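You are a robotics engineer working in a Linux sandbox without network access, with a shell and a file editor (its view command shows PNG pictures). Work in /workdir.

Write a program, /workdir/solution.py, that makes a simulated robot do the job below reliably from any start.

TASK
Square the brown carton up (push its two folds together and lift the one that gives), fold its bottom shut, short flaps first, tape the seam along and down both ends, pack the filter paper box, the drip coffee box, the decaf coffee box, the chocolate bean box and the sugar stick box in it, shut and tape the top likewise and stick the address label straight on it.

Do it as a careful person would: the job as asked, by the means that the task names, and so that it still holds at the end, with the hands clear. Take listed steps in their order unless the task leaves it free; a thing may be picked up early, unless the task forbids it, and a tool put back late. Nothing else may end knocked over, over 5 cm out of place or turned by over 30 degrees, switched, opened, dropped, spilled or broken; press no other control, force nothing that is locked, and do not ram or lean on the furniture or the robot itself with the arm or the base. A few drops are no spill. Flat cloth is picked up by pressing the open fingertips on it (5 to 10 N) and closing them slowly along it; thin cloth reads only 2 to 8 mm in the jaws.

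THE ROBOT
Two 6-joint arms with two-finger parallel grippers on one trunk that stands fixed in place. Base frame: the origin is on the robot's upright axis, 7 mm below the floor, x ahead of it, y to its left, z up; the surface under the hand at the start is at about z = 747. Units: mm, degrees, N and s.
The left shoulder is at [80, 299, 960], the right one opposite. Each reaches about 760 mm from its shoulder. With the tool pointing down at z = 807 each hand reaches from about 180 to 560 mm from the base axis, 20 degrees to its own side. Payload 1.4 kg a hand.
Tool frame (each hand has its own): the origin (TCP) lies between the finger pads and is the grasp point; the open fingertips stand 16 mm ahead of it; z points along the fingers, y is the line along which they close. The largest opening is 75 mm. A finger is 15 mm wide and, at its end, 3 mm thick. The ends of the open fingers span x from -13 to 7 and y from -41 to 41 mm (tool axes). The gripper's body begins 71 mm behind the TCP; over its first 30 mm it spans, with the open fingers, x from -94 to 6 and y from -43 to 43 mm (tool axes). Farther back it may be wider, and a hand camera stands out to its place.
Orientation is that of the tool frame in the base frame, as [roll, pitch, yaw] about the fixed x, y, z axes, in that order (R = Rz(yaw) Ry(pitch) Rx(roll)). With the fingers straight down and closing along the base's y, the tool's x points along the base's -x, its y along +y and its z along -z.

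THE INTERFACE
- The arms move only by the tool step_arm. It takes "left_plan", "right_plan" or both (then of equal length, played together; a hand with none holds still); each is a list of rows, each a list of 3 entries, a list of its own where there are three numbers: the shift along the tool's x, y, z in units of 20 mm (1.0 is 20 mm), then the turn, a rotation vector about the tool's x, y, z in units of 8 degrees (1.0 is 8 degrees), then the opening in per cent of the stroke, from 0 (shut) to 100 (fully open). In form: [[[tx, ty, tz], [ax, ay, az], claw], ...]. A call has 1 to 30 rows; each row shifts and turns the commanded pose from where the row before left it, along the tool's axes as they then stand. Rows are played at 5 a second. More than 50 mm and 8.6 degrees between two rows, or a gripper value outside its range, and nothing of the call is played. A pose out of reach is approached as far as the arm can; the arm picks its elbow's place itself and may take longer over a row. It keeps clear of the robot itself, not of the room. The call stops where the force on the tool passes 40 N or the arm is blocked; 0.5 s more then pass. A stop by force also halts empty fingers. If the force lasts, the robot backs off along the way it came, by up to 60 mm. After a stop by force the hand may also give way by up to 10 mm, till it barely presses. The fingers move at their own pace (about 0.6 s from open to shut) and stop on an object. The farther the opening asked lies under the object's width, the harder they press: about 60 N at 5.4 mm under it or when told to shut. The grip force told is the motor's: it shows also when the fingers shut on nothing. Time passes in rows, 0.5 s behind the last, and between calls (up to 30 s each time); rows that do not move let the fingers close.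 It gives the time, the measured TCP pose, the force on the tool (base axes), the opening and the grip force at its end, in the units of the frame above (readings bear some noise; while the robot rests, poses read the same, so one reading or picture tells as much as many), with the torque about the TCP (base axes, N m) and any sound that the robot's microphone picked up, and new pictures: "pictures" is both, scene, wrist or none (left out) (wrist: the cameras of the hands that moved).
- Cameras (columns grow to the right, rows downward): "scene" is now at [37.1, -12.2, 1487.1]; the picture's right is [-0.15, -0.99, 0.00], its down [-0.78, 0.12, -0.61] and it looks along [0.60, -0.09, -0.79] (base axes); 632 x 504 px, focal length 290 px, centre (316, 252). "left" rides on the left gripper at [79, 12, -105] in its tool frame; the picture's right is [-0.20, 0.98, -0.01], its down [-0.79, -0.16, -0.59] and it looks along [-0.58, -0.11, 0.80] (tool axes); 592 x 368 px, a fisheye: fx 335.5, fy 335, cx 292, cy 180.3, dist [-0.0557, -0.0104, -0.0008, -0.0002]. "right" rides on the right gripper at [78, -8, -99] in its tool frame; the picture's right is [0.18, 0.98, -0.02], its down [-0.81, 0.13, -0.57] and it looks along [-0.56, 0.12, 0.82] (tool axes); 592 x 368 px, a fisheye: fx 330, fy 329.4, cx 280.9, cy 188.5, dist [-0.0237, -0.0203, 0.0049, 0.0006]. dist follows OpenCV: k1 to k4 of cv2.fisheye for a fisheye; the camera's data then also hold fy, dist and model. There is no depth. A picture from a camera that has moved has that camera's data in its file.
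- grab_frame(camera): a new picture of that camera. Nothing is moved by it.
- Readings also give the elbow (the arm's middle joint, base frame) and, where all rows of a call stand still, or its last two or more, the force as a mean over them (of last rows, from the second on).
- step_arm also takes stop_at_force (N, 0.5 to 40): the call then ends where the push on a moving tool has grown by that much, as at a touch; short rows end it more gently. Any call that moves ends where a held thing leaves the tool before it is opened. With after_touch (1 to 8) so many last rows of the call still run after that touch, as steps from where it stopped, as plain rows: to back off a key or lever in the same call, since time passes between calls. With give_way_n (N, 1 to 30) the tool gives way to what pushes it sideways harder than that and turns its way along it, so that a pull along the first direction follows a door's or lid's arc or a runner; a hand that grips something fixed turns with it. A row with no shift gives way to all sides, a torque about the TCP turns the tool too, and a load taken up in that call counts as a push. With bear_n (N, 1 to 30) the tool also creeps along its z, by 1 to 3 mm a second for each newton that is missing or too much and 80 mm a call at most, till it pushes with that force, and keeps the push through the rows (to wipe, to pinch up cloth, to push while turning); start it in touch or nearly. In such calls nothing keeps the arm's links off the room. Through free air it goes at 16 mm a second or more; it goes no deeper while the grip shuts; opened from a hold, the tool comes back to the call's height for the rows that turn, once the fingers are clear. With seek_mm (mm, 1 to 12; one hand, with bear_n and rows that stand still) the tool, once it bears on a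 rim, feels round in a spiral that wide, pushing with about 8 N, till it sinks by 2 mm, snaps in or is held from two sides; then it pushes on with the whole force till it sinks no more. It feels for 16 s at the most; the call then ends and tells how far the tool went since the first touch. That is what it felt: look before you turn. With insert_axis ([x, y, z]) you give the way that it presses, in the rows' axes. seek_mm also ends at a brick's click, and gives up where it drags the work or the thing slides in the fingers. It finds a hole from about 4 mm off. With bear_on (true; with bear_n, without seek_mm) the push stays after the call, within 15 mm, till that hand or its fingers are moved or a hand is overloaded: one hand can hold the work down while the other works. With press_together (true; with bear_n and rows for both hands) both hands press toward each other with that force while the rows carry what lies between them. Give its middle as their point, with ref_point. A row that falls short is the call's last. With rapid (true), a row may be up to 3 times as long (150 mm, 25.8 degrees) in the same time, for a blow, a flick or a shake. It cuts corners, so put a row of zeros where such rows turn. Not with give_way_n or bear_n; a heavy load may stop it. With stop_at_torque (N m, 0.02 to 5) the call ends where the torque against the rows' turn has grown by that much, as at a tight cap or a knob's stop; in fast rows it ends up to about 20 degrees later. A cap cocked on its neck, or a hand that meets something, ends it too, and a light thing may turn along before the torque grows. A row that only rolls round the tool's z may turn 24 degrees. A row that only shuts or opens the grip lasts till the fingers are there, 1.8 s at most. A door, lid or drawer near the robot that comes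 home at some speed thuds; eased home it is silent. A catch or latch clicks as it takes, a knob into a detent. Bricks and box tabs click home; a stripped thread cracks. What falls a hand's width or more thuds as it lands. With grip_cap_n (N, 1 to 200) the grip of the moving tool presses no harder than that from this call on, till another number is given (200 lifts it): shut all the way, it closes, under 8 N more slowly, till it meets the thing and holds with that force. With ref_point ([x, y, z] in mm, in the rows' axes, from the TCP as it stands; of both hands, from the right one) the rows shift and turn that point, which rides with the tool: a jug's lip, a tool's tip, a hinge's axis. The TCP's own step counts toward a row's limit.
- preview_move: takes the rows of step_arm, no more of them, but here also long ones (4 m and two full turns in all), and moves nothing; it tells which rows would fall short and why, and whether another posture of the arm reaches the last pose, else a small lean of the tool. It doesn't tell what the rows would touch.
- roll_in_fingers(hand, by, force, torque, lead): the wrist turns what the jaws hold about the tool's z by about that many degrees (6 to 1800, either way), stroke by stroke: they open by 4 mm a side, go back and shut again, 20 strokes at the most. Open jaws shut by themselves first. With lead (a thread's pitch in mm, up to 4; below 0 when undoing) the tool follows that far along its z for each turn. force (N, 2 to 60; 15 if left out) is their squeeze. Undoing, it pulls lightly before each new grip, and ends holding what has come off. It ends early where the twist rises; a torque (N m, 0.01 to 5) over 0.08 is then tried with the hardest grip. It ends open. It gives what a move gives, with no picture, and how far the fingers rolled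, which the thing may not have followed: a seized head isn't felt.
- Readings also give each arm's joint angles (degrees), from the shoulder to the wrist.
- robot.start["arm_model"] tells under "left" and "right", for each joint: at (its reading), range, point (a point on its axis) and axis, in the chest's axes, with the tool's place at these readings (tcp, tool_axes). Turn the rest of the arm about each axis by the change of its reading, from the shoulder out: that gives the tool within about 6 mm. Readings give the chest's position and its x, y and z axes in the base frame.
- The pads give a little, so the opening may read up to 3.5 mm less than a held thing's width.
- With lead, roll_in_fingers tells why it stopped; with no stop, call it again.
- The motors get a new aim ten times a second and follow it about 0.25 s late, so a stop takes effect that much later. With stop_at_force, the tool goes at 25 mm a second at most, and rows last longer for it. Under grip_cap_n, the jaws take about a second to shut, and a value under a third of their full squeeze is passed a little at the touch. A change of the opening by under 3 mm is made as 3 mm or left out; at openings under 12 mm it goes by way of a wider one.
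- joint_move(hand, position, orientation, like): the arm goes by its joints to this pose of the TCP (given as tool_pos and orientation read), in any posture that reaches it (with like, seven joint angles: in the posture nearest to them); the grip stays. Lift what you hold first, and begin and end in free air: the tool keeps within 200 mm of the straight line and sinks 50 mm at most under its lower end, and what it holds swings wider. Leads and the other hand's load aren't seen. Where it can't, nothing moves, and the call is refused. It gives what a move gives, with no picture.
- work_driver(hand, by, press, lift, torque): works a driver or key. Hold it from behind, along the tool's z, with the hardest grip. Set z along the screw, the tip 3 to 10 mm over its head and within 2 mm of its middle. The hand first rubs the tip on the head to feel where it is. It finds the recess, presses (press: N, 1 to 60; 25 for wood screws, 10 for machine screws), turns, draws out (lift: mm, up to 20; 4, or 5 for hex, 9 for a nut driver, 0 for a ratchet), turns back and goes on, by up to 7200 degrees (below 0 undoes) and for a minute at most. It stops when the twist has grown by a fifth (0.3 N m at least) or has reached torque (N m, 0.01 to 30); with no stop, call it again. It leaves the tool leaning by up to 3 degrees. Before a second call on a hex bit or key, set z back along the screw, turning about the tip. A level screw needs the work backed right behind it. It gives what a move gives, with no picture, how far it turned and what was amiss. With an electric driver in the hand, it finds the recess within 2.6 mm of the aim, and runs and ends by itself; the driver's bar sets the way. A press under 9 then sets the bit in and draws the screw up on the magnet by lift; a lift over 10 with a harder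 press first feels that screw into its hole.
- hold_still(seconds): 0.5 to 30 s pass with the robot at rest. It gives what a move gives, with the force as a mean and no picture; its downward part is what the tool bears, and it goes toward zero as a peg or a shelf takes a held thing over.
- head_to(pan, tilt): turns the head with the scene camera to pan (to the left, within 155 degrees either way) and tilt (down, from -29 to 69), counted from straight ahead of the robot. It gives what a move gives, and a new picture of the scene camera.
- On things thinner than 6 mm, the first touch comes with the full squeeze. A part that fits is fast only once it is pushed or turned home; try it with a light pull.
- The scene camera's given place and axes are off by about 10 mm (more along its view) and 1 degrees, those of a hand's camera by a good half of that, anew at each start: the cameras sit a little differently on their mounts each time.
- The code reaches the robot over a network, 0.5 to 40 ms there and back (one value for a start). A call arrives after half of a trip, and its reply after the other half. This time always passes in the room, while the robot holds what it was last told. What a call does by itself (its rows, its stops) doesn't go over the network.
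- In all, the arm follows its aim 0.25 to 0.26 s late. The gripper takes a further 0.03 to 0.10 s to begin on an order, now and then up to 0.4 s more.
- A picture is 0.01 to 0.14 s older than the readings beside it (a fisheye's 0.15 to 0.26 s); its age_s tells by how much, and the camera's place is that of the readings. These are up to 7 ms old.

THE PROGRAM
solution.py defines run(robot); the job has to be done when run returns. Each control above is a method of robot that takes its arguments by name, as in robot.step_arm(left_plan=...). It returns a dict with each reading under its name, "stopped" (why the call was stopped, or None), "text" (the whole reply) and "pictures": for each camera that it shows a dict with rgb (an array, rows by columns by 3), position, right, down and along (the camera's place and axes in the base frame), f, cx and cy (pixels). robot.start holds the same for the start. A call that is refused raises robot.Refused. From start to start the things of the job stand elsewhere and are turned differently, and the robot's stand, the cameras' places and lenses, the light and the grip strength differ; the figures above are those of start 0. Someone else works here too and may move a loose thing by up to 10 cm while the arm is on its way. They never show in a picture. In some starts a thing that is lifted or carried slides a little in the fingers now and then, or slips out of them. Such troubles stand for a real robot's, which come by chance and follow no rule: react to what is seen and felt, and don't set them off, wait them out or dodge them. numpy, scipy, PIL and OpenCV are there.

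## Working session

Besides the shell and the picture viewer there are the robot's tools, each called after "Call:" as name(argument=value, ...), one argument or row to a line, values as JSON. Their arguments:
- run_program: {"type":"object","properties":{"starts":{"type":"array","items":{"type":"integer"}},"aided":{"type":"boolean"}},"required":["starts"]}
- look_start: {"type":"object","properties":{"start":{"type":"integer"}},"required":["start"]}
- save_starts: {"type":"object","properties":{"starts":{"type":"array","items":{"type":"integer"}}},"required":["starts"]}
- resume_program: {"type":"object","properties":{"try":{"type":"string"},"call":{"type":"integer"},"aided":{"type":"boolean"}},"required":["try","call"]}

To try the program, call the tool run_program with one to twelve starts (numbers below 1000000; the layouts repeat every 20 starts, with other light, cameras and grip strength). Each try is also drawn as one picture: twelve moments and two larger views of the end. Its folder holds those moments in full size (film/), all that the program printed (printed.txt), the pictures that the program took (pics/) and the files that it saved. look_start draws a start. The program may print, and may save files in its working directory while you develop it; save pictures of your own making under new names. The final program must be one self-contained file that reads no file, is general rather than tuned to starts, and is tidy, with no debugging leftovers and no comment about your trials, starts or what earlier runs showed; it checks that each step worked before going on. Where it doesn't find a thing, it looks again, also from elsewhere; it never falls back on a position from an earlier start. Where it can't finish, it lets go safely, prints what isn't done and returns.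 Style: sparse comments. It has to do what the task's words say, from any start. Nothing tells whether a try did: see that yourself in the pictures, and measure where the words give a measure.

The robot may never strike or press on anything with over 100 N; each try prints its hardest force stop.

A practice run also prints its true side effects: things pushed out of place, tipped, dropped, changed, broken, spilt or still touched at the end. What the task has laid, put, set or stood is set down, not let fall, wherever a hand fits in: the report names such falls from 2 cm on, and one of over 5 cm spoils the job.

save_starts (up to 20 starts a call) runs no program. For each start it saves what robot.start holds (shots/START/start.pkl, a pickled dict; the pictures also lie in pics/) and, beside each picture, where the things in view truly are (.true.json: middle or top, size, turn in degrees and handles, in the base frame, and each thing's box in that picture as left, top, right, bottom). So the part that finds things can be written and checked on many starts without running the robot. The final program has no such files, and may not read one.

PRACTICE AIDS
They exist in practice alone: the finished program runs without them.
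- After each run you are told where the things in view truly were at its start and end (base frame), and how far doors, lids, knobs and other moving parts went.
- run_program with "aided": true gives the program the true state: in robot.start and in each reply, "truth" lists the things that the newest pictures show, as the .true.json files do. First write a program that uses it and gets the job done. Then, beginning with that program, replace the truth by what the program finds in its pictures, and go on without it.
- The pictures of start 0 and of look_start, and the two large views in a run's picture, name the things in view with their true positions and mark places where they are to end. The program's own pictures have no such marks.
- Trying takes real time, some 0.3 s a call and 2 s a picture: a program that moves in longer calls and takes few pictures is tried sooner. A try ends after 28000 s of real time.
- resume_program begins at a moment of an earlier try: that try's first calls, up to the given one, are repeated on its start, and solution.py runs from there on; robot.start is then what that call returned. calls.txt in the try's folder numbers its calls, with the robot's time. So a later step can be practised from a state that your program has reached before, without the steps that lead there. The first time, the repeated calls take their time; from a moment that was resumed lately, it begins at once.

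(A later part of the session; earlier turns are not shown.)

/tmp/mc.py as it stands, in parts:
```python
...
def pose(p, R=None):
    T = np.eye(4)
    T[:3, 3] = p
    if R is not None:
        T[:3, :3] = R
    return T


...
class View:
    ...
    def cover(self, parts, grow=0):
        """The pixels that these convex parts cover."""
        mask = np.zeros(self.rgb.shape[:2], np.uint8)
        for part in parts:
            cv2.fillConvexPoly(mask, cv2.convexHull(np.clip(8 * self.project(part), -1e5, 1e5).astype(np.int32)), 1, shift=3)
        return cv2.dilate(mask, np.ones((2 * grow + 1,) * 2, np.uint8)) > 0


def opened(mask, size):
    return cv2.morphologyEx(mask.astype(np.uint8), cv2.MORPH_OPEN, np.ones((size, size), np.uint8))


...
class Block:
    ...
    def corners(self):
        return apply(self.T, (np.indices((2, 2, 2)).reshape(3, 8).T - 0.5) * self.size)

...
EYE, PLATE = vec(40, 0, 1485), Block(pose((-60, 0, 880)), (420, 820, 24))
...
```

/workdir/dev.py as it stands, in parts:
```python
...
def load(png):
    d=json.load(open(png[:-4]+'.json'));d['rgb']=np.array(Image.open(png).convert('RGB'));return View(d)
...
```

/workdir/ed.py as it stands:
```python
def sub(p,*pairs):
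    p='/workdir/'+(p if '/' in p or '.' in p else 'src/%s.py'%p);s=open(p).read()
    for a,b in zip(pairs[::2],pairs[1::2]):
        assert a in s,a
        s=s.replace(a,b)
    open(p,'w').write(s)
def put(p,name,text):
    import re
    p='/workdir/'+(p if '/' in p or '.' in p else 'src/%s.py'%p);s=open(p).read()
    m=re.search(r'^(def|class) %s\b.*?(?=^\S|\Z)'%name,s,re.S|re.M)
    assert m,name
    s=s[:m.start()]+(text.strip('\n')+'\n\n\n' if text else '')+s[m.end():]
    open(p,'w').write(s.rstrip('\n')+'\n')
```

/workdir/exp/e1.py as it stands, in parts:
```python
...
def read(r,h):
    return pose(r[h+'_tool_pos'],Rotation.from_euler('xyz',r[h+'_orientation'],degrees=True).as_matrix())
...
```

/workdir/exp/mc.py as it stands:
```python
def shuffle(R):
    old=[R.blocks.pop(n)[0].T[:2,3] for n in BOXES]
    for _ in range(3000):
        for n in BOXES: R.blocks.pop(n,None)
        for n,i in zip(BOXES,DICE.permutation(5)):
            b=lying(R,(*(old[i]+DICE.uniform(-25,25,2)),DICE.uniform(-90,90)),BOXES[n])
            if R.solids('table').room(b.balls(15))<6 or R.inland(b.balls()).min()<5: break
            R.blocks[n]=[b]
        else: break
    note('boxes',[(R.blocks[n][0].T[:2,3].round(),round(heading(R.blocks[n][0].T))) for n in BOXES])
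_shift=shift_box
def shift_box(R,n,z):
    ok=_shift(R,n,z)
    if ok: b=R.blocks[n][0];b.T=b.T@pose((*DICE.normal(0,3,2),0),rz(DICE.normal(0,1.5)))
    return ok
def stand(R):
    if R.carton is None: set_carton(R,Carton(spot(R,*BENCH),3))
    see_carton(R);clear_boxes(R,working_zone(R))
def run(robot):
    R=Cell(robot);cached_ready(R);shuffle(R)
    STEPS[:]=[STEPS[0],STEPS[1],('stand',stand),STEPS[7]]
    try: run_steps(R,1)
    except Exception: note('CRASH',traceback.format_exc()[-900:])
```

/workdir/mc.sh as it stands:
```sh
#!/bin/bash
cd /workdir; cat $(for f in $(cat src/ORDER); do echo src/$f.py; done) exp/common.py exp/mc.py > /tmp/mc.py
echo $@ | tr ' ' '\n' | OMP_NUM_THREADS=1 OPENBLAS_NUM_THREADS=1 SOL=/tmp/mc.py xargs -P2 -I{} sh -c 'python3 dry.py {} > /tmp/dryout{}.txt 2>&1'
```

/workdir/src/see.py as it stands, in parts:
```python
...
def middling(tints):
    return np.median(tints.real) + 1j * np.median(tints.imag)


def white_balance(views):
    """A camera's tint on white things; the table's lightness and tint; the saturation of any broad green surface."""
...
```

```bash
cd /workdir && ps aux | grep -E "mc.sh|dry.py|xargs" | grep -v grep | head; grep -n "white_balance" -r src | head -20; sed -n '/^def white_balance/,/^def /p' src/see.py
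```

```text
agent     5591  0.0  0.1   5392  4208 ?        SN   22:54   0:00 /bin/bash ./mc.sh 5010 5011 5012 5013 5014 5015 5016 5017 5018 5019 5020 5021 5022 5023 5024 5025 5026 5027 5028 5029 5030 5031 5032 5033 5034 5035 5036 5037 5038 5039 5040 5041 5042 5043 5044 5045 5046 5047 5048 5049 5050 5051 5052 5053 5054 5055 5056 5057 5058 5059 5060 5061 5062 5063 5064 5065 5066 5067 5068 5069 5070 5071 5072 5073 5074 5075 5076 5077 5078 5079 5080 5081 5082 5083 5084 5085 5086 5087 5088 5089 5090 5091 5092 5093 5094 5095 5096 5097 5098 5099 5100 5101 5102 5103 5104 5105 5106 5107 5108 5109 5110 5111 5112 5113 5114 5115 5116 5117 5118 5119
agent     5603  0.0  0.0   3660  2408 ?        SN   22:54   0:00 xargs -P2 -I{} sh -c python3 dry.py {} > /tmp/dryout{}.txt 2>&1
agent     6771  0.0  0.1   5260  4196 ?        SN   23:51   0:00 sh -c python3 dry.py 5064 > /tmp/dryout5064.txt 2>&1
agent     6802  0.0  0.1   5260  4152 ?        SN   23:51   0:00 sh -c python3 dry.py 5065 > /tmp/dryout5065.txt 2>&1
src/see.py:22:def white_balance(views):
src/see.py:530:    cell.white = {c: white_balance([v for v in views if v.camera == c]) for c in HANDS + ("scene",)}
def white_balance(views):
    """A camera's tint on white things; the table's lightness and tint; the saturation of any broad green surface."""
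    tint, light = (np.array(a) for a in zip(*map(chroma, views)))
    pale = (np.abs(tint - (0.06 - 0.12j)) < 0.22) & (light < 225)
    white = middling(tint[pale & (light > np.percentile(light[pale], 96))])
    if views[0].camera == "scene":
        # A pale wall may pass for white here, but the robot's own grey plate is in view.
        plate = np.array([v.cover([Block(PLATE.T @ pose((125, 0, 12)), (130, 340, 0)).corners()]) for v in views])
        white = middling(tint[plate]) + 0.017 - 0.051j
    table = ((tint - white) * np.exp(-2.3j)).real > 0.15
    green = (np.abs(np.angle(white - tint, deg=True) - 5) < 25) & (np.abs(np.abs(tint - white) - 0.32) < 0.17)
    return white, np.median(light[table]), middling(tint[table]) - white, abs(middling(tint[green]) - white) if green.mean() > 0.01 else 0


def coloured(view, name):
```

```bash
cd /workdir && for n in $(seq 5062 5119); do f=/tmp/dry_start$n/log.txt; [ -f $f ] && echo "$n $(tail -1 $f | cut -c1-120)"; done; cat dev.py | head -80; wc -l src/*.py
```

```text
5062 STEP 4 END call 129
5063 STEP 4 END call 131
5064   close decaf 0
5065   close choco 0
import sys,pickle,json,glob,os
for f in open('/workdir/src/ORDER').read().split():
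    exec(open(f'/workdir/src/{f}.py').read())
from PIL import Image
np.set_printoptions(precision=2,suppress=True,linewidth=200)
def load(png):
    d=json.load(open(png[:-4]+'.json'));d['rgb']=np.array(Image.open(png).convert('RGB'));return View(d)
def tile(ims,cols,out='/workdir/v/a.png'):
    h=max(i.shape[0] for i in ims);w=max(i.shape[1] for i in ims)
    cols=min(cols,len(ims))
    W=np.zeros((h*((len(ims)+cols-1)//cols),w*cols,3),np.uint8)
    for k,i in enumerate(ims):
        if i.ndim==2:i=np.dstack([i]*3)
        W[(k//cols)*h:(k//cols)*h+i.shape[0],(k%cols)*w:(k%cols)*w+i.shape[1]]=i
    Image.fromarray(W).save(out)

def note(*a): print(*a)
class FakeRobot:
    def __init__(s,n): s.start=pickle.load(open(f'/workdir/shots/{n}/start.pkl','rb'))
def load_views(f):
    out=[]
    for d in pickle.load(open(f,'rb')):
        v=View.__new__(View);v.__dict__.update(d);out.append(v)
    return out
def true_things(s):
    return {t['name']:t for c in ('scene','left','right') for t in json.load(open(f'/workdir/shots/{s}/pics/000_{c}.true.json'))['things']}

def ortho(v,F,xr,yr,z,s=3,grid=20):
    X,Y=np.meshgrid(np.arange(xr[0],xr[1],1/s),np.arange(yr[1],yr[0],-1/s))
    P=apply(F,np.dstack([X,Y,np.full_like(X,z)]))
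    uv=v.project(P).astype(np.float32)
    im=cv2.remap(v.rgb,uv[...,0],uv[...,1],cv2.INTER_CUBIC)
    im=(255*(im/255.)**0.7).astype(np.uint8)
    if grid:
        for x in range(-(-xr[0]//grid)*grid,xr[1],grid):
            cv2.putText(im,str(x),(int((x-xr[0])*s)-10,10),0,0.35,(255,255,0))
            for y in range(-(-yr[0]//grid)*grid,yr[1],grid):
                cv2.circle(im,(int((x-xr[0])*s),int((yr[1]-y)*s)),1,(0,255,0),-1)
                cv2.putText(im,str(y),(0,int((yr[1]-y)*s)+4),0,0.35,(255,255,0))
    return im
def use_cal(s):
    d=pickle.load(open(f'/workdir/cal/{s}.pkl','rb'))
    for h in HANDS: ZERO[h],_,FOOTING[h]=d[h]
    return d
def layout(s,boxes=True):
    K=json.load(open(f'/workdir/cal/{s}_truth.json'))
    if isinstance(K,list): K={t['name']:t for t in K}
    K={**true_things(s),**K}
    tp=lambda n:pose(K[n]['centre'],rz(K[n]['yaw']))
    c=Cell.__new__(Cell);c.table=min(t['foot_top_z'][0] for n,t in K.items() if n.endswith('box'))
    c.blocks={'trunk':TRUNK,'table':[Block(pose((600,0,c.table-50)),(1400,3000,100))]}
    for n,t in K.items():
        if n.endswith('box') and boxes: c.blocks[n]=[Block(tp(n),t['size'])]
    c.gun_home=tp('red tape gun');c.blocks['gun']=gun_blocks(c.gun_home)
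    c.blocks['feeder']=[Block(tp('address label')@pose((0,20,-37)),(120,145,75))]
    k=K['brown carton inside'];c.flat=pose((*k['top'][:2],c.table),rz(k['yaw']+90))@pose((44.5,0,0))
    if boxes: c.blocks['carton']=[Block(c.flat@pose((0,-75,6)),(253,372,12))]
    c.K=K;return c
def from_ck(name):
    """name like 063_start0/ck_s3 ; gives the cell (and .view if it is a picture)"""
    os.environ['DRY']=os.environ['KEEP']='1';d=os.getcwd();os.chdir('/tmp/dry_start0')
    if 'back_' not in globals(): exec(open('/workdir/exp/common.py').read().replace("LOG=open('log.txt','w')","LOG=sys.stdout"),globals())
    os.chdir(d)
    if not name: return
    class F(FakeRobot):
        r={}
        def put(s,*a):pass
    c,x=resumed(F(0),(name if name[0]=='/' else '/workdir/runs/'+name)+'.pkl')
    if 'view' in x: c.view=x['view'];c.view.rgb=cv2.imdecode(x['png'],1);c.view.white=c.white[c.view.camera]
    return c
def why(c,h,T,balls,skip=()):
    q,m=solve_arm(h,T);B=arm_balls(h,q,balls);W=arm_balls(h,q,balls,True)
    g={n:Solids(bl).gaps(B) for n,bl in c.blocks.items() if n not in skip}
    n=min(g,key=lambda n:g[n].min());i=g[n].argmin()
    print(q.round(),round(m),n,round(g[n].min()),i,(B[i]-(0,0,c.table,0)).round(),T[:3,2].round(2),'self',round(Solids([],W[-6:]).room(W[:len(balls)])))
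IMS=[]
def spy(size=260,only=None):
    """draw every match() into IMS"""
    global match
    M=match
   335 src/boxes.py
   192 src/calib.py
    51 src/cam.py
   290 src/fold.py
   146 src/kin.py
   203 src/label.py
   124 src/main.py
    95 src/move.py
   247 src/plan.py
   230 src/rig.py
   540 src/see.py
   322 src/tape.py
   113 src/things.py
  2888 total
```

```bash
cd /workdir && sed -n 1,75p src/see.py; sed -n 505,540p src/see.py; cat src/cam.py; python3 -c "
import pickle
d=pickle.load(open('cal/wb_files.pkl','rb'));print(type(d),len(d));k=list(d)[-1];print(k,d[k])"
```

```text
# Hue, saturation and lightness ranges, in log chromaticity about the camera's white.
COLOURS = {"table": (95, 160, 0.14, 9, 0), "carton": (-82, -30, 0.12, 0.58, 0), "red": (-33, 24, 0.45, 9, 0),
           "handle": (-47, 24, 0.45, 9, 0), "roll": (-75, -30, 0.45, 9, 0), "grey": (-180, 180, 0, 0.25, 0),
           "label": (-180, 180, 0, 0.22, 1.45), "sheet": (-180, 180, 0, 0.2, 1.1),
           "filter paper box": (-180, 180, 0, 0.2, 1.15), "drip coffee box": (-72, -34, 0.55, 9, 0),
           "decaf coffee box": (163, 200, 0.33, 9, 0), "chocolate bean box": (0, 60, 0.2, 0.8, 0),
           "sugar stick box": (-105, -72, 0.45, 9, 0)}


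def chroma(view):
    smooth = cv2.GaussianBlur(view.rgb.astype(np.float32), (0, 0), 0.7)
    logs = np.log(smooth + 8)
    return logs[..., 0] - logs[..., 1] + 1j * (logs[..., 2] - logs[..., 1]), smooth.mean(2)


def middling(tints):
    return np.median(tints.real) + 1j * np.median(tints.imag)


def white_balance(views):
    """A camera's tint on white things; the table's lightness and tint; the saturation of any broad green surface."""
    tint, light = (np.array(a) for a in zip(*map(chroma, views)))
    pale = (np.abs(tint - (0.06 - 0.12j)) < 0.22) & (light < 225)
    white = middling(tint[pale & (light > np.percentile(light[pale], 96))])
    if views[0].camera == "scene":
        # A pale wall may pass for white here, but the robot's own grey plate is in view.
        plate = np.array([v.cover([Block(PLATE.T @ pose((125, 0, 12)), (130, 340, 0)).corners()]) for v in views])
        white = middling(tint[plate]) + 0.017 - 0.051j
    table = ((tint - white) * np.exp(-2.3j)).real > 0.15
    green = (np.abs(np.angle(white - tint, deg=True) - 5) < 25) & (np.abs(np.abs(tint - white) - 0.32) < 0.17)
    return white, np.median(light[table]), middling(tint[table]) - white, abs(middling(tint[green]) - white) if green.mean() > 0.01 else 0


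def coloured(view, name):
    if not hasattr(view, "tint"):
        tint, light = chroma(view)
        view.tint, view.light = (tint - view.white[0]) * (light < 236), light / view.white[1]
        view.tint.imag = np.maximum(view.tint.imag, -1.1)
    first, last, weakest, strongest, darkest = COLOURS[name]
    hue, strength = np.angle(view.tint, deg=True), np.abs(view.tint)
    if name == "decaf coffee box":
        weakest = max(weakest, view.white[3] + 0.12)
    return ((hue - first) % 360 <= last - first) & (strength >= weakest) & (strength < strongest) & (view.light > darkest)


def bare(view):
    return coloured(view, "table") & (np.abs(view.tint / view.white[2] - 1) < 0.45)


def grown(mask, by):
    return cv2.dilate(mask.astype(np.uint8), np.ones((2 * by + 1,) * 2, np.uint8)) > 0


def blobs(mask, least):
    """The mask's patches, largest first, each as its outline."""
    outlines = cv2.findContours(mask.astype(np.uint8), cv2.RETR_EXTERNAL, cv2.CHAIN_APPROX_NONE)[0]
    return [c[:, 0] for c in sorted(outlines, key=cv2.contourArea, reverse=True) if cv2.contourArea(c) >= least]


def filled(view, outlines):
    return cv2.drawContours(np.zeros(view.rgb.shape[:2], np.uint8), list(outlines), -1, 1, -1) > 0


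def ahead(view, block):
    return (block.T[:3, 3] - view.T[:3, 3]) @ view.T[:3, 2] > 30


def hidden(cell, view, point=None, skip=()):
    """The pixels that the robot covers, and known things that are nearer than the point."""
    eye = view.T[:3, 3]
    mask = view.cover([PLATE.corners()] * (view.camera == "scene"), 2).astype(np.uint8)
    for hand, (q, width) in view.hands.items():
        balls = arm_balls(hand, q, hand_balls(width), whole=True)
def see_boxes(cell):
    missing = [n for n in BOXES if n not in cell.packed][::-1]
    cell.rest()
    for view in glances(cell):
        for name in missing[:]:
            block, surety = find_box_in(cell, view, name)
            if block and (surety < 0.8 or block.size[2] > BOXES[name][2] or alike(block.T, cell.doubted)):
                note('  close', name[:5], round(surety, 2)); bnote(cell, name, block)
                block = find_box_closely(cell, view, name, block) or surety > 0.65 and block
                bnote(cell, name, block)
                if block and alike(block.T, cell.doubted):
                    cell.doubted = block.T
            if block:
                cell.blocks[name] = [block]
                missing.remove(name)
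        if not missing:
            return
    if missing != [cell.lost_over_carton]:
        raise Trouble("the %s is nowhere to be seen" % missing[0])
    cell.packed += missing


def get_ready(cell):
    views = survey(cell)
    points = fit_calibration(cell, views)
    cell.white = {c: white_balance([v for v in views if v.camera == c]) for c in HANDS + ("scene",)}
    view = cell.look()
    find_table(cell, view, points)
    find_sheet(cell, view)


def find_things(cell):
    cell.gun_home = see_gun(cell)
    see_label(cell)
    see_flat(cell)
    see_boxes(cell)


class View:
    def __init__(self, pic):
        self.rgb = np.ascontiguousarray(pic["rgb"])
        M = np.column_stack([pic["right"], pic["down"], pic["along"]]).astype(float)
        u, _, vt = np.linalg.svd(M)
        self.T = pose(pic["position"], u @ vt)
        self.f = vec(pic["f"], pic.get("fy", pic["f"]))
        self.c = vec(pic["cx"], pic["cy"]) - 0.5
        self.k = np.array(pic["dist"], float) if "dist" in pic else None

    def bent(self, t):
        k, s = self.k, t * t
        return t * (1 + s * (k[0] + s * (k[1] + s * (k[2] + s * k[3]))))

    def project(self, P):
        Q = apply(inv(self.T), P)
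        if self.k is None:
            return Q[..., :2] / np.maximum(Q[..., 2:], 1e-3) * self.f + self.c
        r = np.maximum(np.linalg.norm(Q[..., :2], axis=-1, keepdims=True), 1e-9)
        return Q[..., :2] / r * self.bent(np.minimum(np.arctan2(r, Q[..., 2:]), 1.35)) * self.f + self.c

    def rays(self, px):
        u = (np.asarray(px, float) - self.c) / self.f
        r = np.maximum(np.linalg.norm(u, axis=-1, keepdims=True), 1e-9)
        if self.k is None:
            t = np.arctan(r)
        else:
            table = np.linspace(0, 1.35, 400)
            t = np.interp(r, np.maximum.accumulate(self.bent(table)), table)
        return np.concatenate([u / r * np.sin(t), np.cos(t)], -1) @ self.T[:3, :3].T

    def on_plane(self, px, point, normal=UP):
        d, o = self.rays(px), self.T[:3, 3]
        return o + d * (np.dot(np.asarray(point, float) - o, normal) / (d @ normal))[..., None]

    def sample(self, P, image):
        uv = self.project(P).astype(np.float32)
        return cv2.remap(image.astype(np.float32), uv[..., 0], uv[..., 1], cv2.INTER_LINEAR)

    def cover(self, parts, grow=0):
        """The pixels that these convex parts cover."""
        mask = np.zeros(self.rgb.shape[:2], np.uint8)
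        for part in parts:
            cv2.fillConvexPoly(mask, cv2.convexHull(np.clip(8 * self.project(part), -1e5, 1e5).astype(np.int32)), 1, shift=3)
        return cv2.dilate(mask, np.ones((2 * grow + 1,) * 2, np.uint8)) > 0


def opened(mask, size):
    return cv2.morphologyEx(mask.astype(np.uint8), cv2.MORPH_OPEN, np.ones((size, size), np.uint8))
<class 'dict'> 81
834 {'scene': ['runs/097_start834/pics/005_scene.png', 'runs/097_start834/pics/007_scene.png', 'runs/097_start834/pics/009_scene.png'], 'left': ['runs/097_start834/pics/011_left.png', 'runs/097_start834/pics/014_left.png', 'runs/097_start834/pics/016_left.png', 'runs/097_start834/pics/018_left.png', 'runs/097_start834/pics/021_left.png', 'runs/097_start834/pics/023_left.png', 'runs/097_start834/pics/026_left.png', 'runs/097_start834/pics/028_left.png', 'runs/097_start834/pics/030_left.png', 'runs/097_start834/pics/033_left.png', 'runs/097_start834/pics/035_left.png'], 'right': ['runs/097_start834/pics/039_right.png', 'runs/097_start834/pics/042_right.png', 'runs/097_start834/pics/044_right.png', 'runs/097_start834/pics/046_right.png', 'runs/097_start834/pics/049_right.png', 'runs/097_start834/pics/051_right.png', 'runs/097_start834/pics/054_right.png', 'runs/097_start834/pics/056_right.png', 'runs/097_start834/pics/058_right.png', 'runs/097_start834/pics/061_right.png', 'runs/097_start834/pics/063_right.png']}
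```

```bash
cd /workdir && cat src/main.py; cat src/things.py
```

```text
def working_zone(cell):
    return [Block(spot(cell, 475, 80), (650, 460, 200))]


def make_room(cell):
    find_things(cell)
    goal = squaring_spot(cell)
    for _ in range(4):
        swept = [flat_block(blend(cell.flat, goal, s)) for s in (0.25, 0.5, 0.75, 1)]
        swept = [Block(b.T, b.size + (45, 45, 200)) for b in swept] + [Block(goal @ pose((0, 140, 0)), (160, 120, 200))]
        if np.all(np.less(gap(cell.flat, goal), (16, 4))):
            break
        clear_boxes(cell, working_zone(cell) + swept, swept)
        drag_flat(cell, goal)
        cell.rest()
        see_flat(cell)
    clear_boxes(cell, working_zone(cell) + swept)


def square_carton(cell):
    if cell.carton is None or find_flat_in(cell, cell.look()) is not None:
        cell.carton = None
        make_room(cell)
        square_up(cell)
        cell.rest()
    if abs(see_carton(cell).shear) > 30:
        raise Trouble("the carton does not stay open")


def turn_bottom_up(cell):
    roll_carton(cell, 1)


def turn_top_up(cell):
    roll_carton(cell, 3)
    clear_boxes(cell, working_zone(cell))


def pack_boxes(cell):
    for name in BOXES:
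        if name not in cell.packed:
            to_bench(cell, BENCH, lambda: cell.packed and packing_plan(cell, cell.carton, name)[0] > 6)
            pack_box(cell, name)


def tape_seam(cell):
    end = cell.carton.turns // 2
    if cell.carton.flaps[end, 1] < 45:
        fold_flaps(cell)
    if not cell.taped[end]:
        to_bench(cell, SEALING)
        take_gun(cell)
        if cell.holding["right"]:
            pass_gun(cell, "right", "left")
        run_tape(cell)
        cell.taped[end] = True
        free_hands(cell)
    cell.taped[end] = seam_is_taped(cell)
    if not cell.taped[end]:
        raise Trouble("the tape does not cover the seam")


def take_stock(cell, hand):
    """Notes what a hand has lost, and lets go of what it has caught without meaning to."""
    name, width = cell.holding[hand], cell.opening(hand)
    if name == "label" or cell.arms[hand].width > 8 or name and width > cell.span[hand] - 10:
        return
    if name and cell.carton and np.abs(apply(inv(cell.carton.place), cell.at(hand)[:3, 3])[:2]).max() < LONG:
        cell.lost_over_carton = name
    cell.hold(hand)
    cell.grip(hand, min(STROKE, width + 20), grip_cap_n=200)


def free_hands(cell):
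    """Puts back whatever the hands hold, and a tape gun that has fallen, and parks them."""
    for hand in HANDS:
        take_stock(cell, hand)
        if cell.holding[hand] in (*BOXES, "fallen gun"):
            put_back(cell, hand)
    cell.rest()
    if cell.gun_out and "gun" not in cell.holding.values():
        see_carton(cell)
        take_gun(cell)
    if cell.holding["left"] == "gun":
        pass_gun(cell, "left", "right")
    if cell.holding["right"] == "gun":
        return_gun(cell)
    cell.rest()


STEPS = [("look the table over", get_ready), ("make room", make_room), ("square the carton", square_carton),
         ("turn its bottom up", turn_bottom_up), ("fold the bottom", fold_flaps), ("tape the bottom", tape_seam),
         ("turn it top up", turn_top_up), ("pack the boxes", pack_boxes), ("fold the top", fold_flaps),
         ("tape the top", tape_seam), ("stick the label on", stick_label)]


def persist(cell, step, tries=7):
    done = False
    for attempt in range(tries + 1):
        cell.retrying = attempt > 0
        try:
            if attempt:
                free_hands(cell)
            if not done and attempt < tries:
                step(cell)
                done = True
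                free_hands(cell)
            return done
        except Trouble as trouble:
            print("Trouble: %s." % trouble)
            note('TROUBLE', trouble, where())
    return False


def run(robot):
    cell = Cell(robot)
    for i, (_, step) in enumerate(STEPS):
        if not persist(cell, step):
            persist(cell, lambda _: [put_back(cell, h) for h in HANDS if cell.holding[h] == "label"], 2)
            print("Not done: %s." % ", ".join(name for name, _ in STEPS[i:]))
            return
    print("The carton is packed, taped and labelled.")


LONG, WIDE, HIGH, FLAP, BOARD = 227.0, 157.0, 101.0, 76.0, 3.5


class Carton:
    """The squared carton. place: on the table under its middle, y along it; turns: quarter rolls about y;
    flaps: how far the short and long ones are folded, at the bottom and at the top."""

    def __init__(self, place, turns=0, flaps=None, shear=0.0):
        self.place, self.turns, self.shear = place, turns, shear
        self.flaps = np.array([[90 * (turns > 1)] * 2, [0, 0]] if flaps is None else flaps, float)

    def at(self, place, turns=0):
        return Carton(place, self.turns + turns, self.flaps, self.shear)

    @property
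    def ends(self):
        """How far it reaches along its own axis, at the bottom and at the top."""
        return vec(-1, 1) * (HIGH / 2 + np.maximum(FLAP * np.cos(np.radians(self.flaps.min(1))), BOARD))

    @property
    def height(self):
        return (WIDE / 2, HIGH / 2 + FLAP, WIDE / 2, HIGH / 2 + 2)[self.turns]

    @property
    def body(self):
        return self.place @ pose((0, 0, self.height), ry(90 * self.turns + 90))

    @property
    def rim(self):
        return pose(self.body[:3, 3] + (0, 0, HIGH / 2 + 1), self.place[:3, :3])

    @property
    def block(self):
        low, high = self.ends
        return Block(self.body @ pose((0, 0, (low + high) / 2)), (WIDE + 2, LONG + 6, high - low))

    def hinge(self, bearing):
        """The frame of the flap's hinge that lies this way from the middle: x outward, z up."""
        reach, drop = ((WIDE - BOARD) / 2, 0) if bearing % 180 == 0 else ((LONG - BOARD) / 2, 4)
        return self.rim @ pose(rz(bearing) @ vec(reach, 0, -drop), rz(bearing))

    def shaft(self):
        """All that lies outside the open carton's walls and upright flaps."""
        return [Block(self.hinge(a) @ pose((150 - BOARD / 2, 0, FLAP - 100)), (300, 800, 200)) for a in (0, 90, 180, 270)]

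    def parts(self):
        corners = Block(np.eye(4), (WIDE, LONG, HIGH)).corners()
        parts = [corners]
        for end, angles in zip((-1, 1), np.radians(self.flaps)):
            for axis, angle in zip((1, 0), angles):
                for s in (-1, 1):
                    edge = corners[(corners[:, 2] * end > 0) & (corners[:, axis] * s > 0)]
                    parts.append(np.vstack([edge, edge + FLAP * (end * math.cos(angle) * UP - s * math.sin(angle) * np.eye(3)[axis])]))
        skewed = self.body.copy()
        skewed[:3, 0] = skewed[:3, :3] @ rz(self.shear)[:, 0]
        return [apply(skewed, p) for p in parts]

    def lid(self):
        """The faces that look upward."""
        parts, end = self.parts(), self.turns // 2
        if self.turns % 2:
            return parts[3 + 4 * end:5 + 4 * end] * int(self.flaps[end, 1] > 40)
        corners = np.vstack(parts)
        return [corners[corners[:, 2] > corners[:, 2].max() - 5]]


ROLLER, ROLLER_RADIUS = vec(140, -47, 0), 12.0
GUN_WEIGHT, GUN_MIDDLE = 4.6, vec(18, -3, -5)
GUN_BALLS = np.array([[x, -18, 0, 18] for x in range(-140, -20, 25)]
                     + [[31 + 35 * math.cos(a), 12 + 35 * math.sin(a), 0, 32] for a in np.arange(0, 6.28, 0.8)]
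                     + [[110, -30, 0, 28], [140, -47, 15, 14], [140, -47, -15, 14]], float)
GUN_PLATE = np.array([[x, y, -28] for x, y in ((-42, 23), (70, 23), (146, -50), (138, -56), (-41, -34))], float)
# How it can lie on the table: hub up, plate up, and three ways on edge.
GUN_RESTS = [pose((0, 0, z), ry(pitch) @ rx(roll))
             for z, pitch, roll in ((29, 0, 0), (29, 0, 180), (86, 48, -90), (52, -23, -90), (41, -5, 90))]


def gun_blocks(G):
    parts = ((-90, -18, -5), (135, 24, 40)), ((31, 8, 0), (112, 112, 58)), ((115, -35, 0), (80, 50, 58))
    return [Block(G @ pose(middle), size) for middle, size in parts]


BOXES = {"filter paper box": vec(100, 55, 28), "drip coffee box": vec(95, 52, 40), "decaf coffee box": vec(95, 52, 40),
         "chocolate bean box": vec(75, 48, 34), "sugar stick box": vec(85, 40, 30)}
WAYS_UP = np.array([(0, 1, 2), (0, 2, 1), (1, 2, 0)])
LABEL, FEEDER = vec(100, 76, 0), vec(118, 120, 75)
RING = np.array([[math.cos(a), math.sin(a), 0] for a in np.linspace(0, 2 * math.pi, 24, endpoint=False)])


def gun_parts(G, view):
    """The red handle, the red face of the hub that shows in this view, and the roll."""
    face = math.copysign(27, apply(inv(G), view.T[:3, 3])[2])
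    roll = np.vstack([55 * RING + (32, 11, z) for z in (-25, 25)])
    return [Block(G @ pose((-88, -18, 0)), (129, 18.5, 27)).corners(), apply(G, 35.5 * RING + (32, 11, face)), apply(G, roll)]


def gun_screen(G, view):
    rim = np.vstack(np.linspace(GUN_PLATE, np.roll(GUN_PLATE, 1, 0), 6))
    return [apply(G, rim)] * int(apply(inv(G), view.T[:3, 3])[2] < -30)


def flat_block(flat):
    return Block(flat @ pose((0, -75, 5)), (253, 372, 10))


def sheet_block(foot):
    return Block(foot @ pose((0, 0, 0), ry(28)) @ pose((2, 0, 148)), (4, 420, 297))


def feeder_blocks(label):
    return [Block(label @ pose((33, 0, -FEEDER[2] / 2)), FEEDER), Block(label, LABEL + (0, 0, 4))]
```

```bash
cd /workdir && pkill -f mc.sh; pkill xargs; pkill -f dry.py; cat > /tmp/wb.py <<'EOF'
exec(open('/workdir/dev.py').read())
d=pickle.load(open('cal/wb_files.pkl','rb'))
def old(views):
    tint, light = (np.array(a) for a in zip(*map(chroma, views)))
    pale = (np.abs(tint - (0.06 - 0.12j)) < 0.22) & (light < 225)
    return middling(tint[pale & (light > np.percentile(light[pale], 96))])
R=[]
for s,f in d.items():
    try: V=[load(p) for p in f['scene']]
    except Exception as e: continue
    for v in V: v.camera='scene'
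    w=white_balance(V);o=old(V)
    n=sum(v.cover([Block(PLATE.T @ pose((125, 0, 12)), (130, 340, 0)).corners()]).sum() for v in V)
    R.append((s,w[0],o,w[2]))
    if abs(w[0]-o)>0.03 or s>=830: print(s,np.round(w[0],3),np.round(o,3),round(abs(w[0]-o),3),'table',round(np.angle(w[2],deg=True)),round(abs(w[2]),2),round(w[1]),round(w[3],2),n)
A=np.array([r[3] for r in R]);print(len(R),np.angle(A,deg=True).min(),np.angle(A,deg=True).max(),np.abs(A).min(),np.abs(A).max())
EOF
python3 /tmp/wb.py
```

```text
4 (-0.023-0.067j) (-0.008-0.097j) 0.034 table 137 0.31 80 0.27 29775
10 (0.081-0.116j) (0.093-0.156j) 0.042 table 118 0.29 109 0.22 33100
6 (0.054-0.02j) (0.084-0.05j) 0.043 table 153 0.25 91 0 27671
220 (0.071-0.09j) (0.074-0.051j) 0.039 table 144 0.32 105 0 29634
237 (0.066-0.137j) (0.076-0.167j) 0.032 table 120 0.34 80 0.3 28828
274 (-0.11-0.133j) (-0.088-0.16j) 0.035 table 138 0.28 108 0.23 29374
300 (0.047-0.139j) (0.048-0.184j) 0.045 table 130 0.31 91 0.26 27238
604 (0.107-0.131j) (0.103-0.091j) 0.041 table 148 0.35 92 0 34437
607 (0.054-0.173j) (0.038-0.141j) 0.035 table 129 0.32 77 0.27 30521
613 (0.041-0.189j) (0.051-0.238j) 0.05 table 134 0.3 88 0.26 27096
317 (0.143-0.09j) (0.135-0.056j) 0.036 table 137 0.3 91 0 34189
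333 (0.067-0.185j) (0.044-0.137j) 0.052 table 141 0.28 81 0.21 27361
352 (0.04-0.136j) (0.052-0.174j) 0.04 table 150 0.36 77 0 27875
357 (0.066-0.129j) (0.073-0.167j) 0.039 table 120 0.32 92 0.27 28547
107 (-0.014-0.089j) (0.02-0.134j) 0.056 table 130 0.37 95 0.33 27493
767 (0.025-0.222j) (0.001-0.192j) 0.039 table 139 0.33 113 0 28485
801 (0.063+0.006j) (0.072-0.031j) 0.038 table 119 0.33 89 0.26 32611
804 (0.111-0.128j) (0.119-0.166j) 0.039 table 124 0.29 87 0.23 28794
809 (0.061-0.045j) (0.038-0.013j) 0.039 table 122 0.29 100 0.23 30549
815 (0.105-0.207j) (0.072-0.163j) 0.055 table 146 0.36 78 0 27308
822 (0.058-0.102j) (0.068-0.132j) 0.032 table 118 0.34 85 0.26 31376
824 (-0.027-0.163j) (-0.028-0.193j) 0.03 table 117 0.35 67 0.29 28771
825 (0.049-0.146j) (0.034-0.118j) 0.031 table 149 0.28 72 0 27639
827 (0.024-0.135j) (0.01-0.106j) 0.032 table 128 0.34 70 0.3 27493
829 (0.013-0.144j) (0.023-0.186j) 0.043 table 115 0.29 83 0.21 28904
831 (0.074-0.085j) (0.077-0.104j) 0.019 table 146 0.29 85 0 31746
832 (0.068-0.127j) (0.069-0.128j) 0.001 table 128 0.31 70 0.24 27788
833 (0.038-0.055j) (0.136-0.186j) 0.164 table 148 0.26 73 0 29164
834 (0.052-0.1j) (0.053-0.112j) 0.012 table 143 0.29 83 0 27221
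81 113.820244 153.74763 0.24774666 0.40886512
```

```bash
cd /workdir && cat > /tmp/wb.py <<'EOF'
exec(open('/workdir/dev.py').read())
d=pickle.load(open('cal/wb_files.pkl','rb'))
R={}
for s,f in d.items():
    V=[load(p) for p in f['scene']]
    tint, light = (np.array(a) for a in zip(*map(chroma, V)))
    plate = np.array([v.cover([Block(PLATE.T @ pose((125, 0, 12)), (130, 340, 0)).corners()]) for v in V])
    p=middling(tint[plate]) + 0.017 - 0.051j
    def w(g,sp):
        pale = (np.abs(tint - g) < sp) & (light < 225)
        return middling(tint[pale & (light > np.percentile(light[pale], 96))])
    ws=[w(0.06-0.12j,0.22),p,w(p,0.07),w(p,0.1),w(p,0.13)]
    # carton colour in the survey pictures
    t=tint-p;h=np.angle(t,deg=True)
    cart=(h>-85)&(h<-25)&(np.abs(t)>0.2)&(np.abs(t)<0.6)
    cart=np.array([opened(c,9)>0 for c in cart])
    R[s]=ws+[middling(tint[cart])]
pickle.dump(R,open('/tmp/wbR.pkl','wb'))
A=np.array(list(R.values()));S=list(R)
ok=np.array([s!=833 for s in S])
for k in range(5):
    dd=np.abs(A[:,k]-A[:,0]);c=A[ok,5]-A[ok,k]
    print(k,'vs old mean/max',dd[ok].mean().round(3),dd[ok].max().round(3),'833:',np.round(R[833][k],3),'carton',np.round(c.mean(),3),np.abs(c-c.mean()).mean().round(3),np.abs(c-c.mean()).max().round(3), np.round(R[833][5]-R[833][k],3))
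EOF
python3 /tmp/wb.py
```

```text
0 vs old mean/max 0.0 0.0 833: (0.136-0.186j) carton (0.133-0.253j) 0.058 0.133 (-0.022-0.131j)
1 vs old mean/max 0.025 0.056 833: (0.038-0.055j) carton (0.134-0.26j) 0.057 0.124 (0.077-0.263j)
2 vs old mean/max 0.031 0.069 833: (0.029-0.028j) carton (0.144-0.28j) 0.057 0.13 (0.085-0.29j)
3 vs old mean/max 0.027 0.069 833: (0.031-0.032j) carton (0.143-0.276j) 0.057 0.124 (0.084-0.285j)
4 vs old mean/max 0.02 0.065 833: (0.032-0.035j) carton (0.14-0.27j) 0.056 0.123 (0.083-0.283j)
```

```bash
cd /workdir && python3 - <<'EOF'
exec(open('/workdir/ed.py').read())
sub('see','''    pale = (np.abs(tint - (0.06 - 0.12j)) < 0.22) & (light < 225)
    white = middling(tint[pale & (light > np.percentile(light[pale], 96))])
    if views[0].camera == "scene":''','''    if views[0].camera == "scene":''',
'''        white = middling(tint[plate]) + 0.017 - 0.051j
''','''        white = middling(tint[plate]) + 0.017 - 0.051j
    else:
        pale = (np.abs(tint - (0.06 - 0.12j)) < 0.22) & (light < 225)
        white = middling(tint[pale & (light > np.percentile(light[pale], 96))])
''')
EOF
sed -n 20,36p src/see.py; sed -n 1,130p src/fold.py
```

```text
def white_balance(views):
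    """A camera's tint on white things; the table's lightness and tint; the saturation of any broad green surface."""
    tint, light = (np.array(a) for a in zip(*map(chroma, views)))
    if views[0].camera == "scene":
        # A pale wall may pass for white here, but the robot's own grey plate is in view.
        plate = np.array([v.cover([Block(PLATE.T @ pose((125, 0, 12)), (130, 340, 0)).corners()]) for v in views])
        white = middling(tint[plate]) + 0.017 - 0.051j
    else:
        pale = (np.abs(tint - (0.06 - 0.12j)) < 0.22) & (light < 225)
        white = middling(tint[pale & (light > np.percentile(light[pale], 96))])
    table = ((tint - white) * np.exp(-2.3j)).real > 0.15
    green = (np.abs(np.angle(white - tint, deg=True) - 5) < 25) & (np.abs(np.abs(tint - white) - 0.32) < 0.17)
    return white, np.median(light[table]), middling(tint[table]) - white, abs(middling(tint[green]) - white) if green.mean() > 0.01 else 0




SQUARED_AT = (410, 90, 8)
CREASE = (10, 20, 26, 30, 34, 38, 44, 52, 62, 75)


def squaring_stage(flat, v, angle, force=0, off=0, dip=None):
    """Fingertips at the two folds when the carton has opened by angle; the right fold is the one that rises."""
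    shift = v[0] * np.interp(angle, (30, 90), (0, 1))
    left = vec(v[1], LONG / 2 - 1.5 + shift + off, np.interp(angle, (20, 45, 75), (0, 4, 10)))
    right = vec(v[1], shift - LONG / 2 - off, 1) + rx(-angle) @ vec(0, -150, 0)
    push = force * flat[:3, :3] @ (unit(left - right) if dip is None else rx(-dip)[:, 1])
    leans = (rx(-35) @ ry(-v[2]) @ rz(v[3]),
             rx(np.interp(angle, (20, 90), (-18, v[4]))) @ ry(-np.interp(angle, (30, 135), v[5:7])) @ rz(v[7]))
    return {h: Goal(flat @ tip(p, R @ DOWN), 0, f) for h, p, R, f in zip(HANDS, (left, right), leans, (-push * (1, 1, 0), push))}


def squaring_plan(cell, flat):
    solids, fist, others = cell.solids("carton", "table"), hand_balls(0), cell.solids("carton", "table", "trunk")
    usual = vec(np.clip(SQUARED_AT[1] - flat[1, 3], -130, 0), 0, 10, 0, -35, 15, 25, 0)

    def score(v):
        stages = [squaring_stage(flat, v, 0, off=13)] + [squaring_stage(flat, v, a) for a in (45, 90, 136)]
        poses = [(h, s[h].T) for s in stages[:3] for h in HANDS] + [("right", stages[3]["right"].T)]
        poses += [(h, raised(stages[0][h].T, 50)) for h in HANDS]
        value = min([15, cell.apart(stages[2])] + [ease(h, T, fist, solids) for h, T in poses])
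        value = min(value, others.room(Carton(flat @ pose((0, v[0], 0))).block.balls(60)) - 20)
        return value - np.dot(np.abs(v - usual), (0.01, 0.08, 0.04, 0.02, 0.06, 0.04, 0.04, 0.04))

    return search(score, (-200, -25, -5, -30, -35, -5, 5, -30), (40, 25, 35, 30, -15, 35, 50, 30), 14.9, 40, [usual])


def squaring_spot(cell):
    """A place for the flat carton with room for a hand between it and the tape gun, turned to suit the right arm."""
    places = (spot(cell, *SQUARED_AT) @ pose((0, y, 0), rz((y - 20) / 12)) for y in range(20, 200, 10))
    return best_of(places, lambda flat: Solids(cell.blocks["gun"]).room(flat_block(flat).balls(20)), 55)


def dragging_touch(cell, hand, places):
    balls, solids = hand_balls(40)[8:], cell.solids("carton")
    usual = vec(0, 110 * side(hand) - 75, -20 * side(hand), 10)

    def touch(v):
        return tip((*v[:2], 11), slant(v[2], v[3], v[2])) @ pose((-7, 0, 0))

    def score(v):
        poses = [raised(P @ touch(v), z) for P in places for z in (0, 30)]
        return min([20, cell.inland(poses[0][:3, 3]) - 10] + [ease(hand, T, balls, solids) for T in poses]) - np.abs(v - usual).sum() / 30

    return touch(search(score, usual - (110, 40, 40, 5), usual + (110, 60, 40, 35), 19, 60, [usual])[1])


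def drag_flat(cell, goal, force=8):
    start = cell.flat
    touches = {h: dragging_touch(cell, h, (start, goal)) for h in HANDS}

    def stage(share, z=0, press=0, pull=0):
        return {h: Goal(raised(blend(start, goal, share) @ H, z), 40, pull * unit((goal @ H - start @ H)[:3, 3]) - press * UP)
                for h, H in touches.items()}

    for h in HANDS:
        cell.travel(h, stage(0, 30)[h].T, 40)
    confirm_carton(cell)
    together(cell, [stage(0), stage(0, 0, force)] + [stage(s, 0, force, 0.3 * force) for s in (0, 0.25, 0.5, 0.75, 1)], speed=45, dwell=2)
    show(cell, 'dragged')
    together(cell, [stage(1, 0, force), stage(1), stage(1, 30)], speed=60)
    cell.flat, cell.blocks["carton"] = goal, [flat_block(goal)]


def square_up(cell):
    flat = cell.flat
    value, v = squaring_plan(cell, flat)
    note('square', round(value), v.round())
    if value < -3:
        raise Trouble("the hands cannot get at the carton's folds")
    start = squaring_stage(flat, v, 0, off=13)
    for h in HANDS:
        cell.travel(h, raised(start[h].T, 50), 0)
    confirm_carton(cell)
    cell.settle(*HANDS)
    cell.move({h: [g.T, Goal(g.T, push=-3 * UP)] for h, g in start.items()}, speed=60, dwell=2)
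    floor = {h: cell.at(h)[2, 3] - start[h].T[2, 3] + (h == "right") for h in HANDS}

    def stage(*a, **kw):
        goals = squaring_stage(flat, v, *a, **kw)
        for h in HANDS:
            goals[h].T = raised(goals[h].T, floor[h])
        return goals

    def span_after(*steps):
        together(cell, [stage(*a) for a in steps], speed=35, dwell=2)
        show(cell, 'open')
        return gap(*(cell.at(h) @ pose((0, 0, 16)) for h in HANDS))[0]

    shut = span_after((0, 0), (0, 7), (10, 9), (10, 12))
    for force in (16, 21) * cell.loosened + (27, 31, 35):
        span_after((10, force))
        if span_after((15, 0.85 * force), (22, min(20, 0.8 * force)), (30, min(15, 0.75 * force))) < shut - 7:
            cell.loosened = True
            break
    else:
        together(cell, [stage(*a) for a in ((10, 9), (0, 7), (0, 0), (0, 0, 13))], speed=35)
        raise Trouble("the carton does not open")
    together(cell, [stage(*a) for a in ((45, 10), (60, 7), (75, 5), (90, 4))], speed=40)
    cell.move({"right": stage(95, 7, dip=72)["right"]}, dwell=2)
    cell.move({"left": [stage(90, off=3)["left"], raised(stage(90, off=30)["left"].T, 50)]}, speed=60)
    set_carton(cell, Carton(flat @ pose((0, v[0], 0))))
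    cell.rest("left")
    cell.move({"right": [stage(*a, dip=75)["right"] for a in ((110, 6), (120, 5), (130, 4.5), (136, 4))]}, speed=40, dwell=50)
    show(cell, 'over', 'right')
    back = [stage(*a, dip=75)["right"] for a in ((125, 2), (110, 1), (100, 0))]
    cell.move({"right": back + [raised(back[-1].T, 35)]}, speed=40)


def spring(angle):
    """The force that it takes to fold a long flap this far; it eases once the crease has broken."""
    return np.interp(angle, (0, 10, 20, 30, 45, 75, 90), (0, 3, 4.5, 6, 6, 5, 6))


def flap_stroke(cell, hand, bearing, touch, width, style, last, usual, low, high, beside=()):
    """A function that gives the goal for pushing a flap at some angle; style(v, angle) turns the hand."""
    hinge, solids, balls = cell.carton.hinge(bearing), cell.solids("carton"), hand_balls(width)

    def goal(v, angle, force=0):
        face = hinge @ pose((0, 0, 0), ry(-angle))
        return Goal(tip(apply(face, touch), cell.carton.place[:3, :3] @ style(v, angle)), width, -force * face[:3, 0])

    def score(v):
        room = [ease(hand, goal(v, a).T, balls, solids) for a in np.linspace(-25, last, 5)]
        room += [cell.apart({hand: goal(v, a, spring(a)), other(hand): mate}) + 10 for a, mate in beside]
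```

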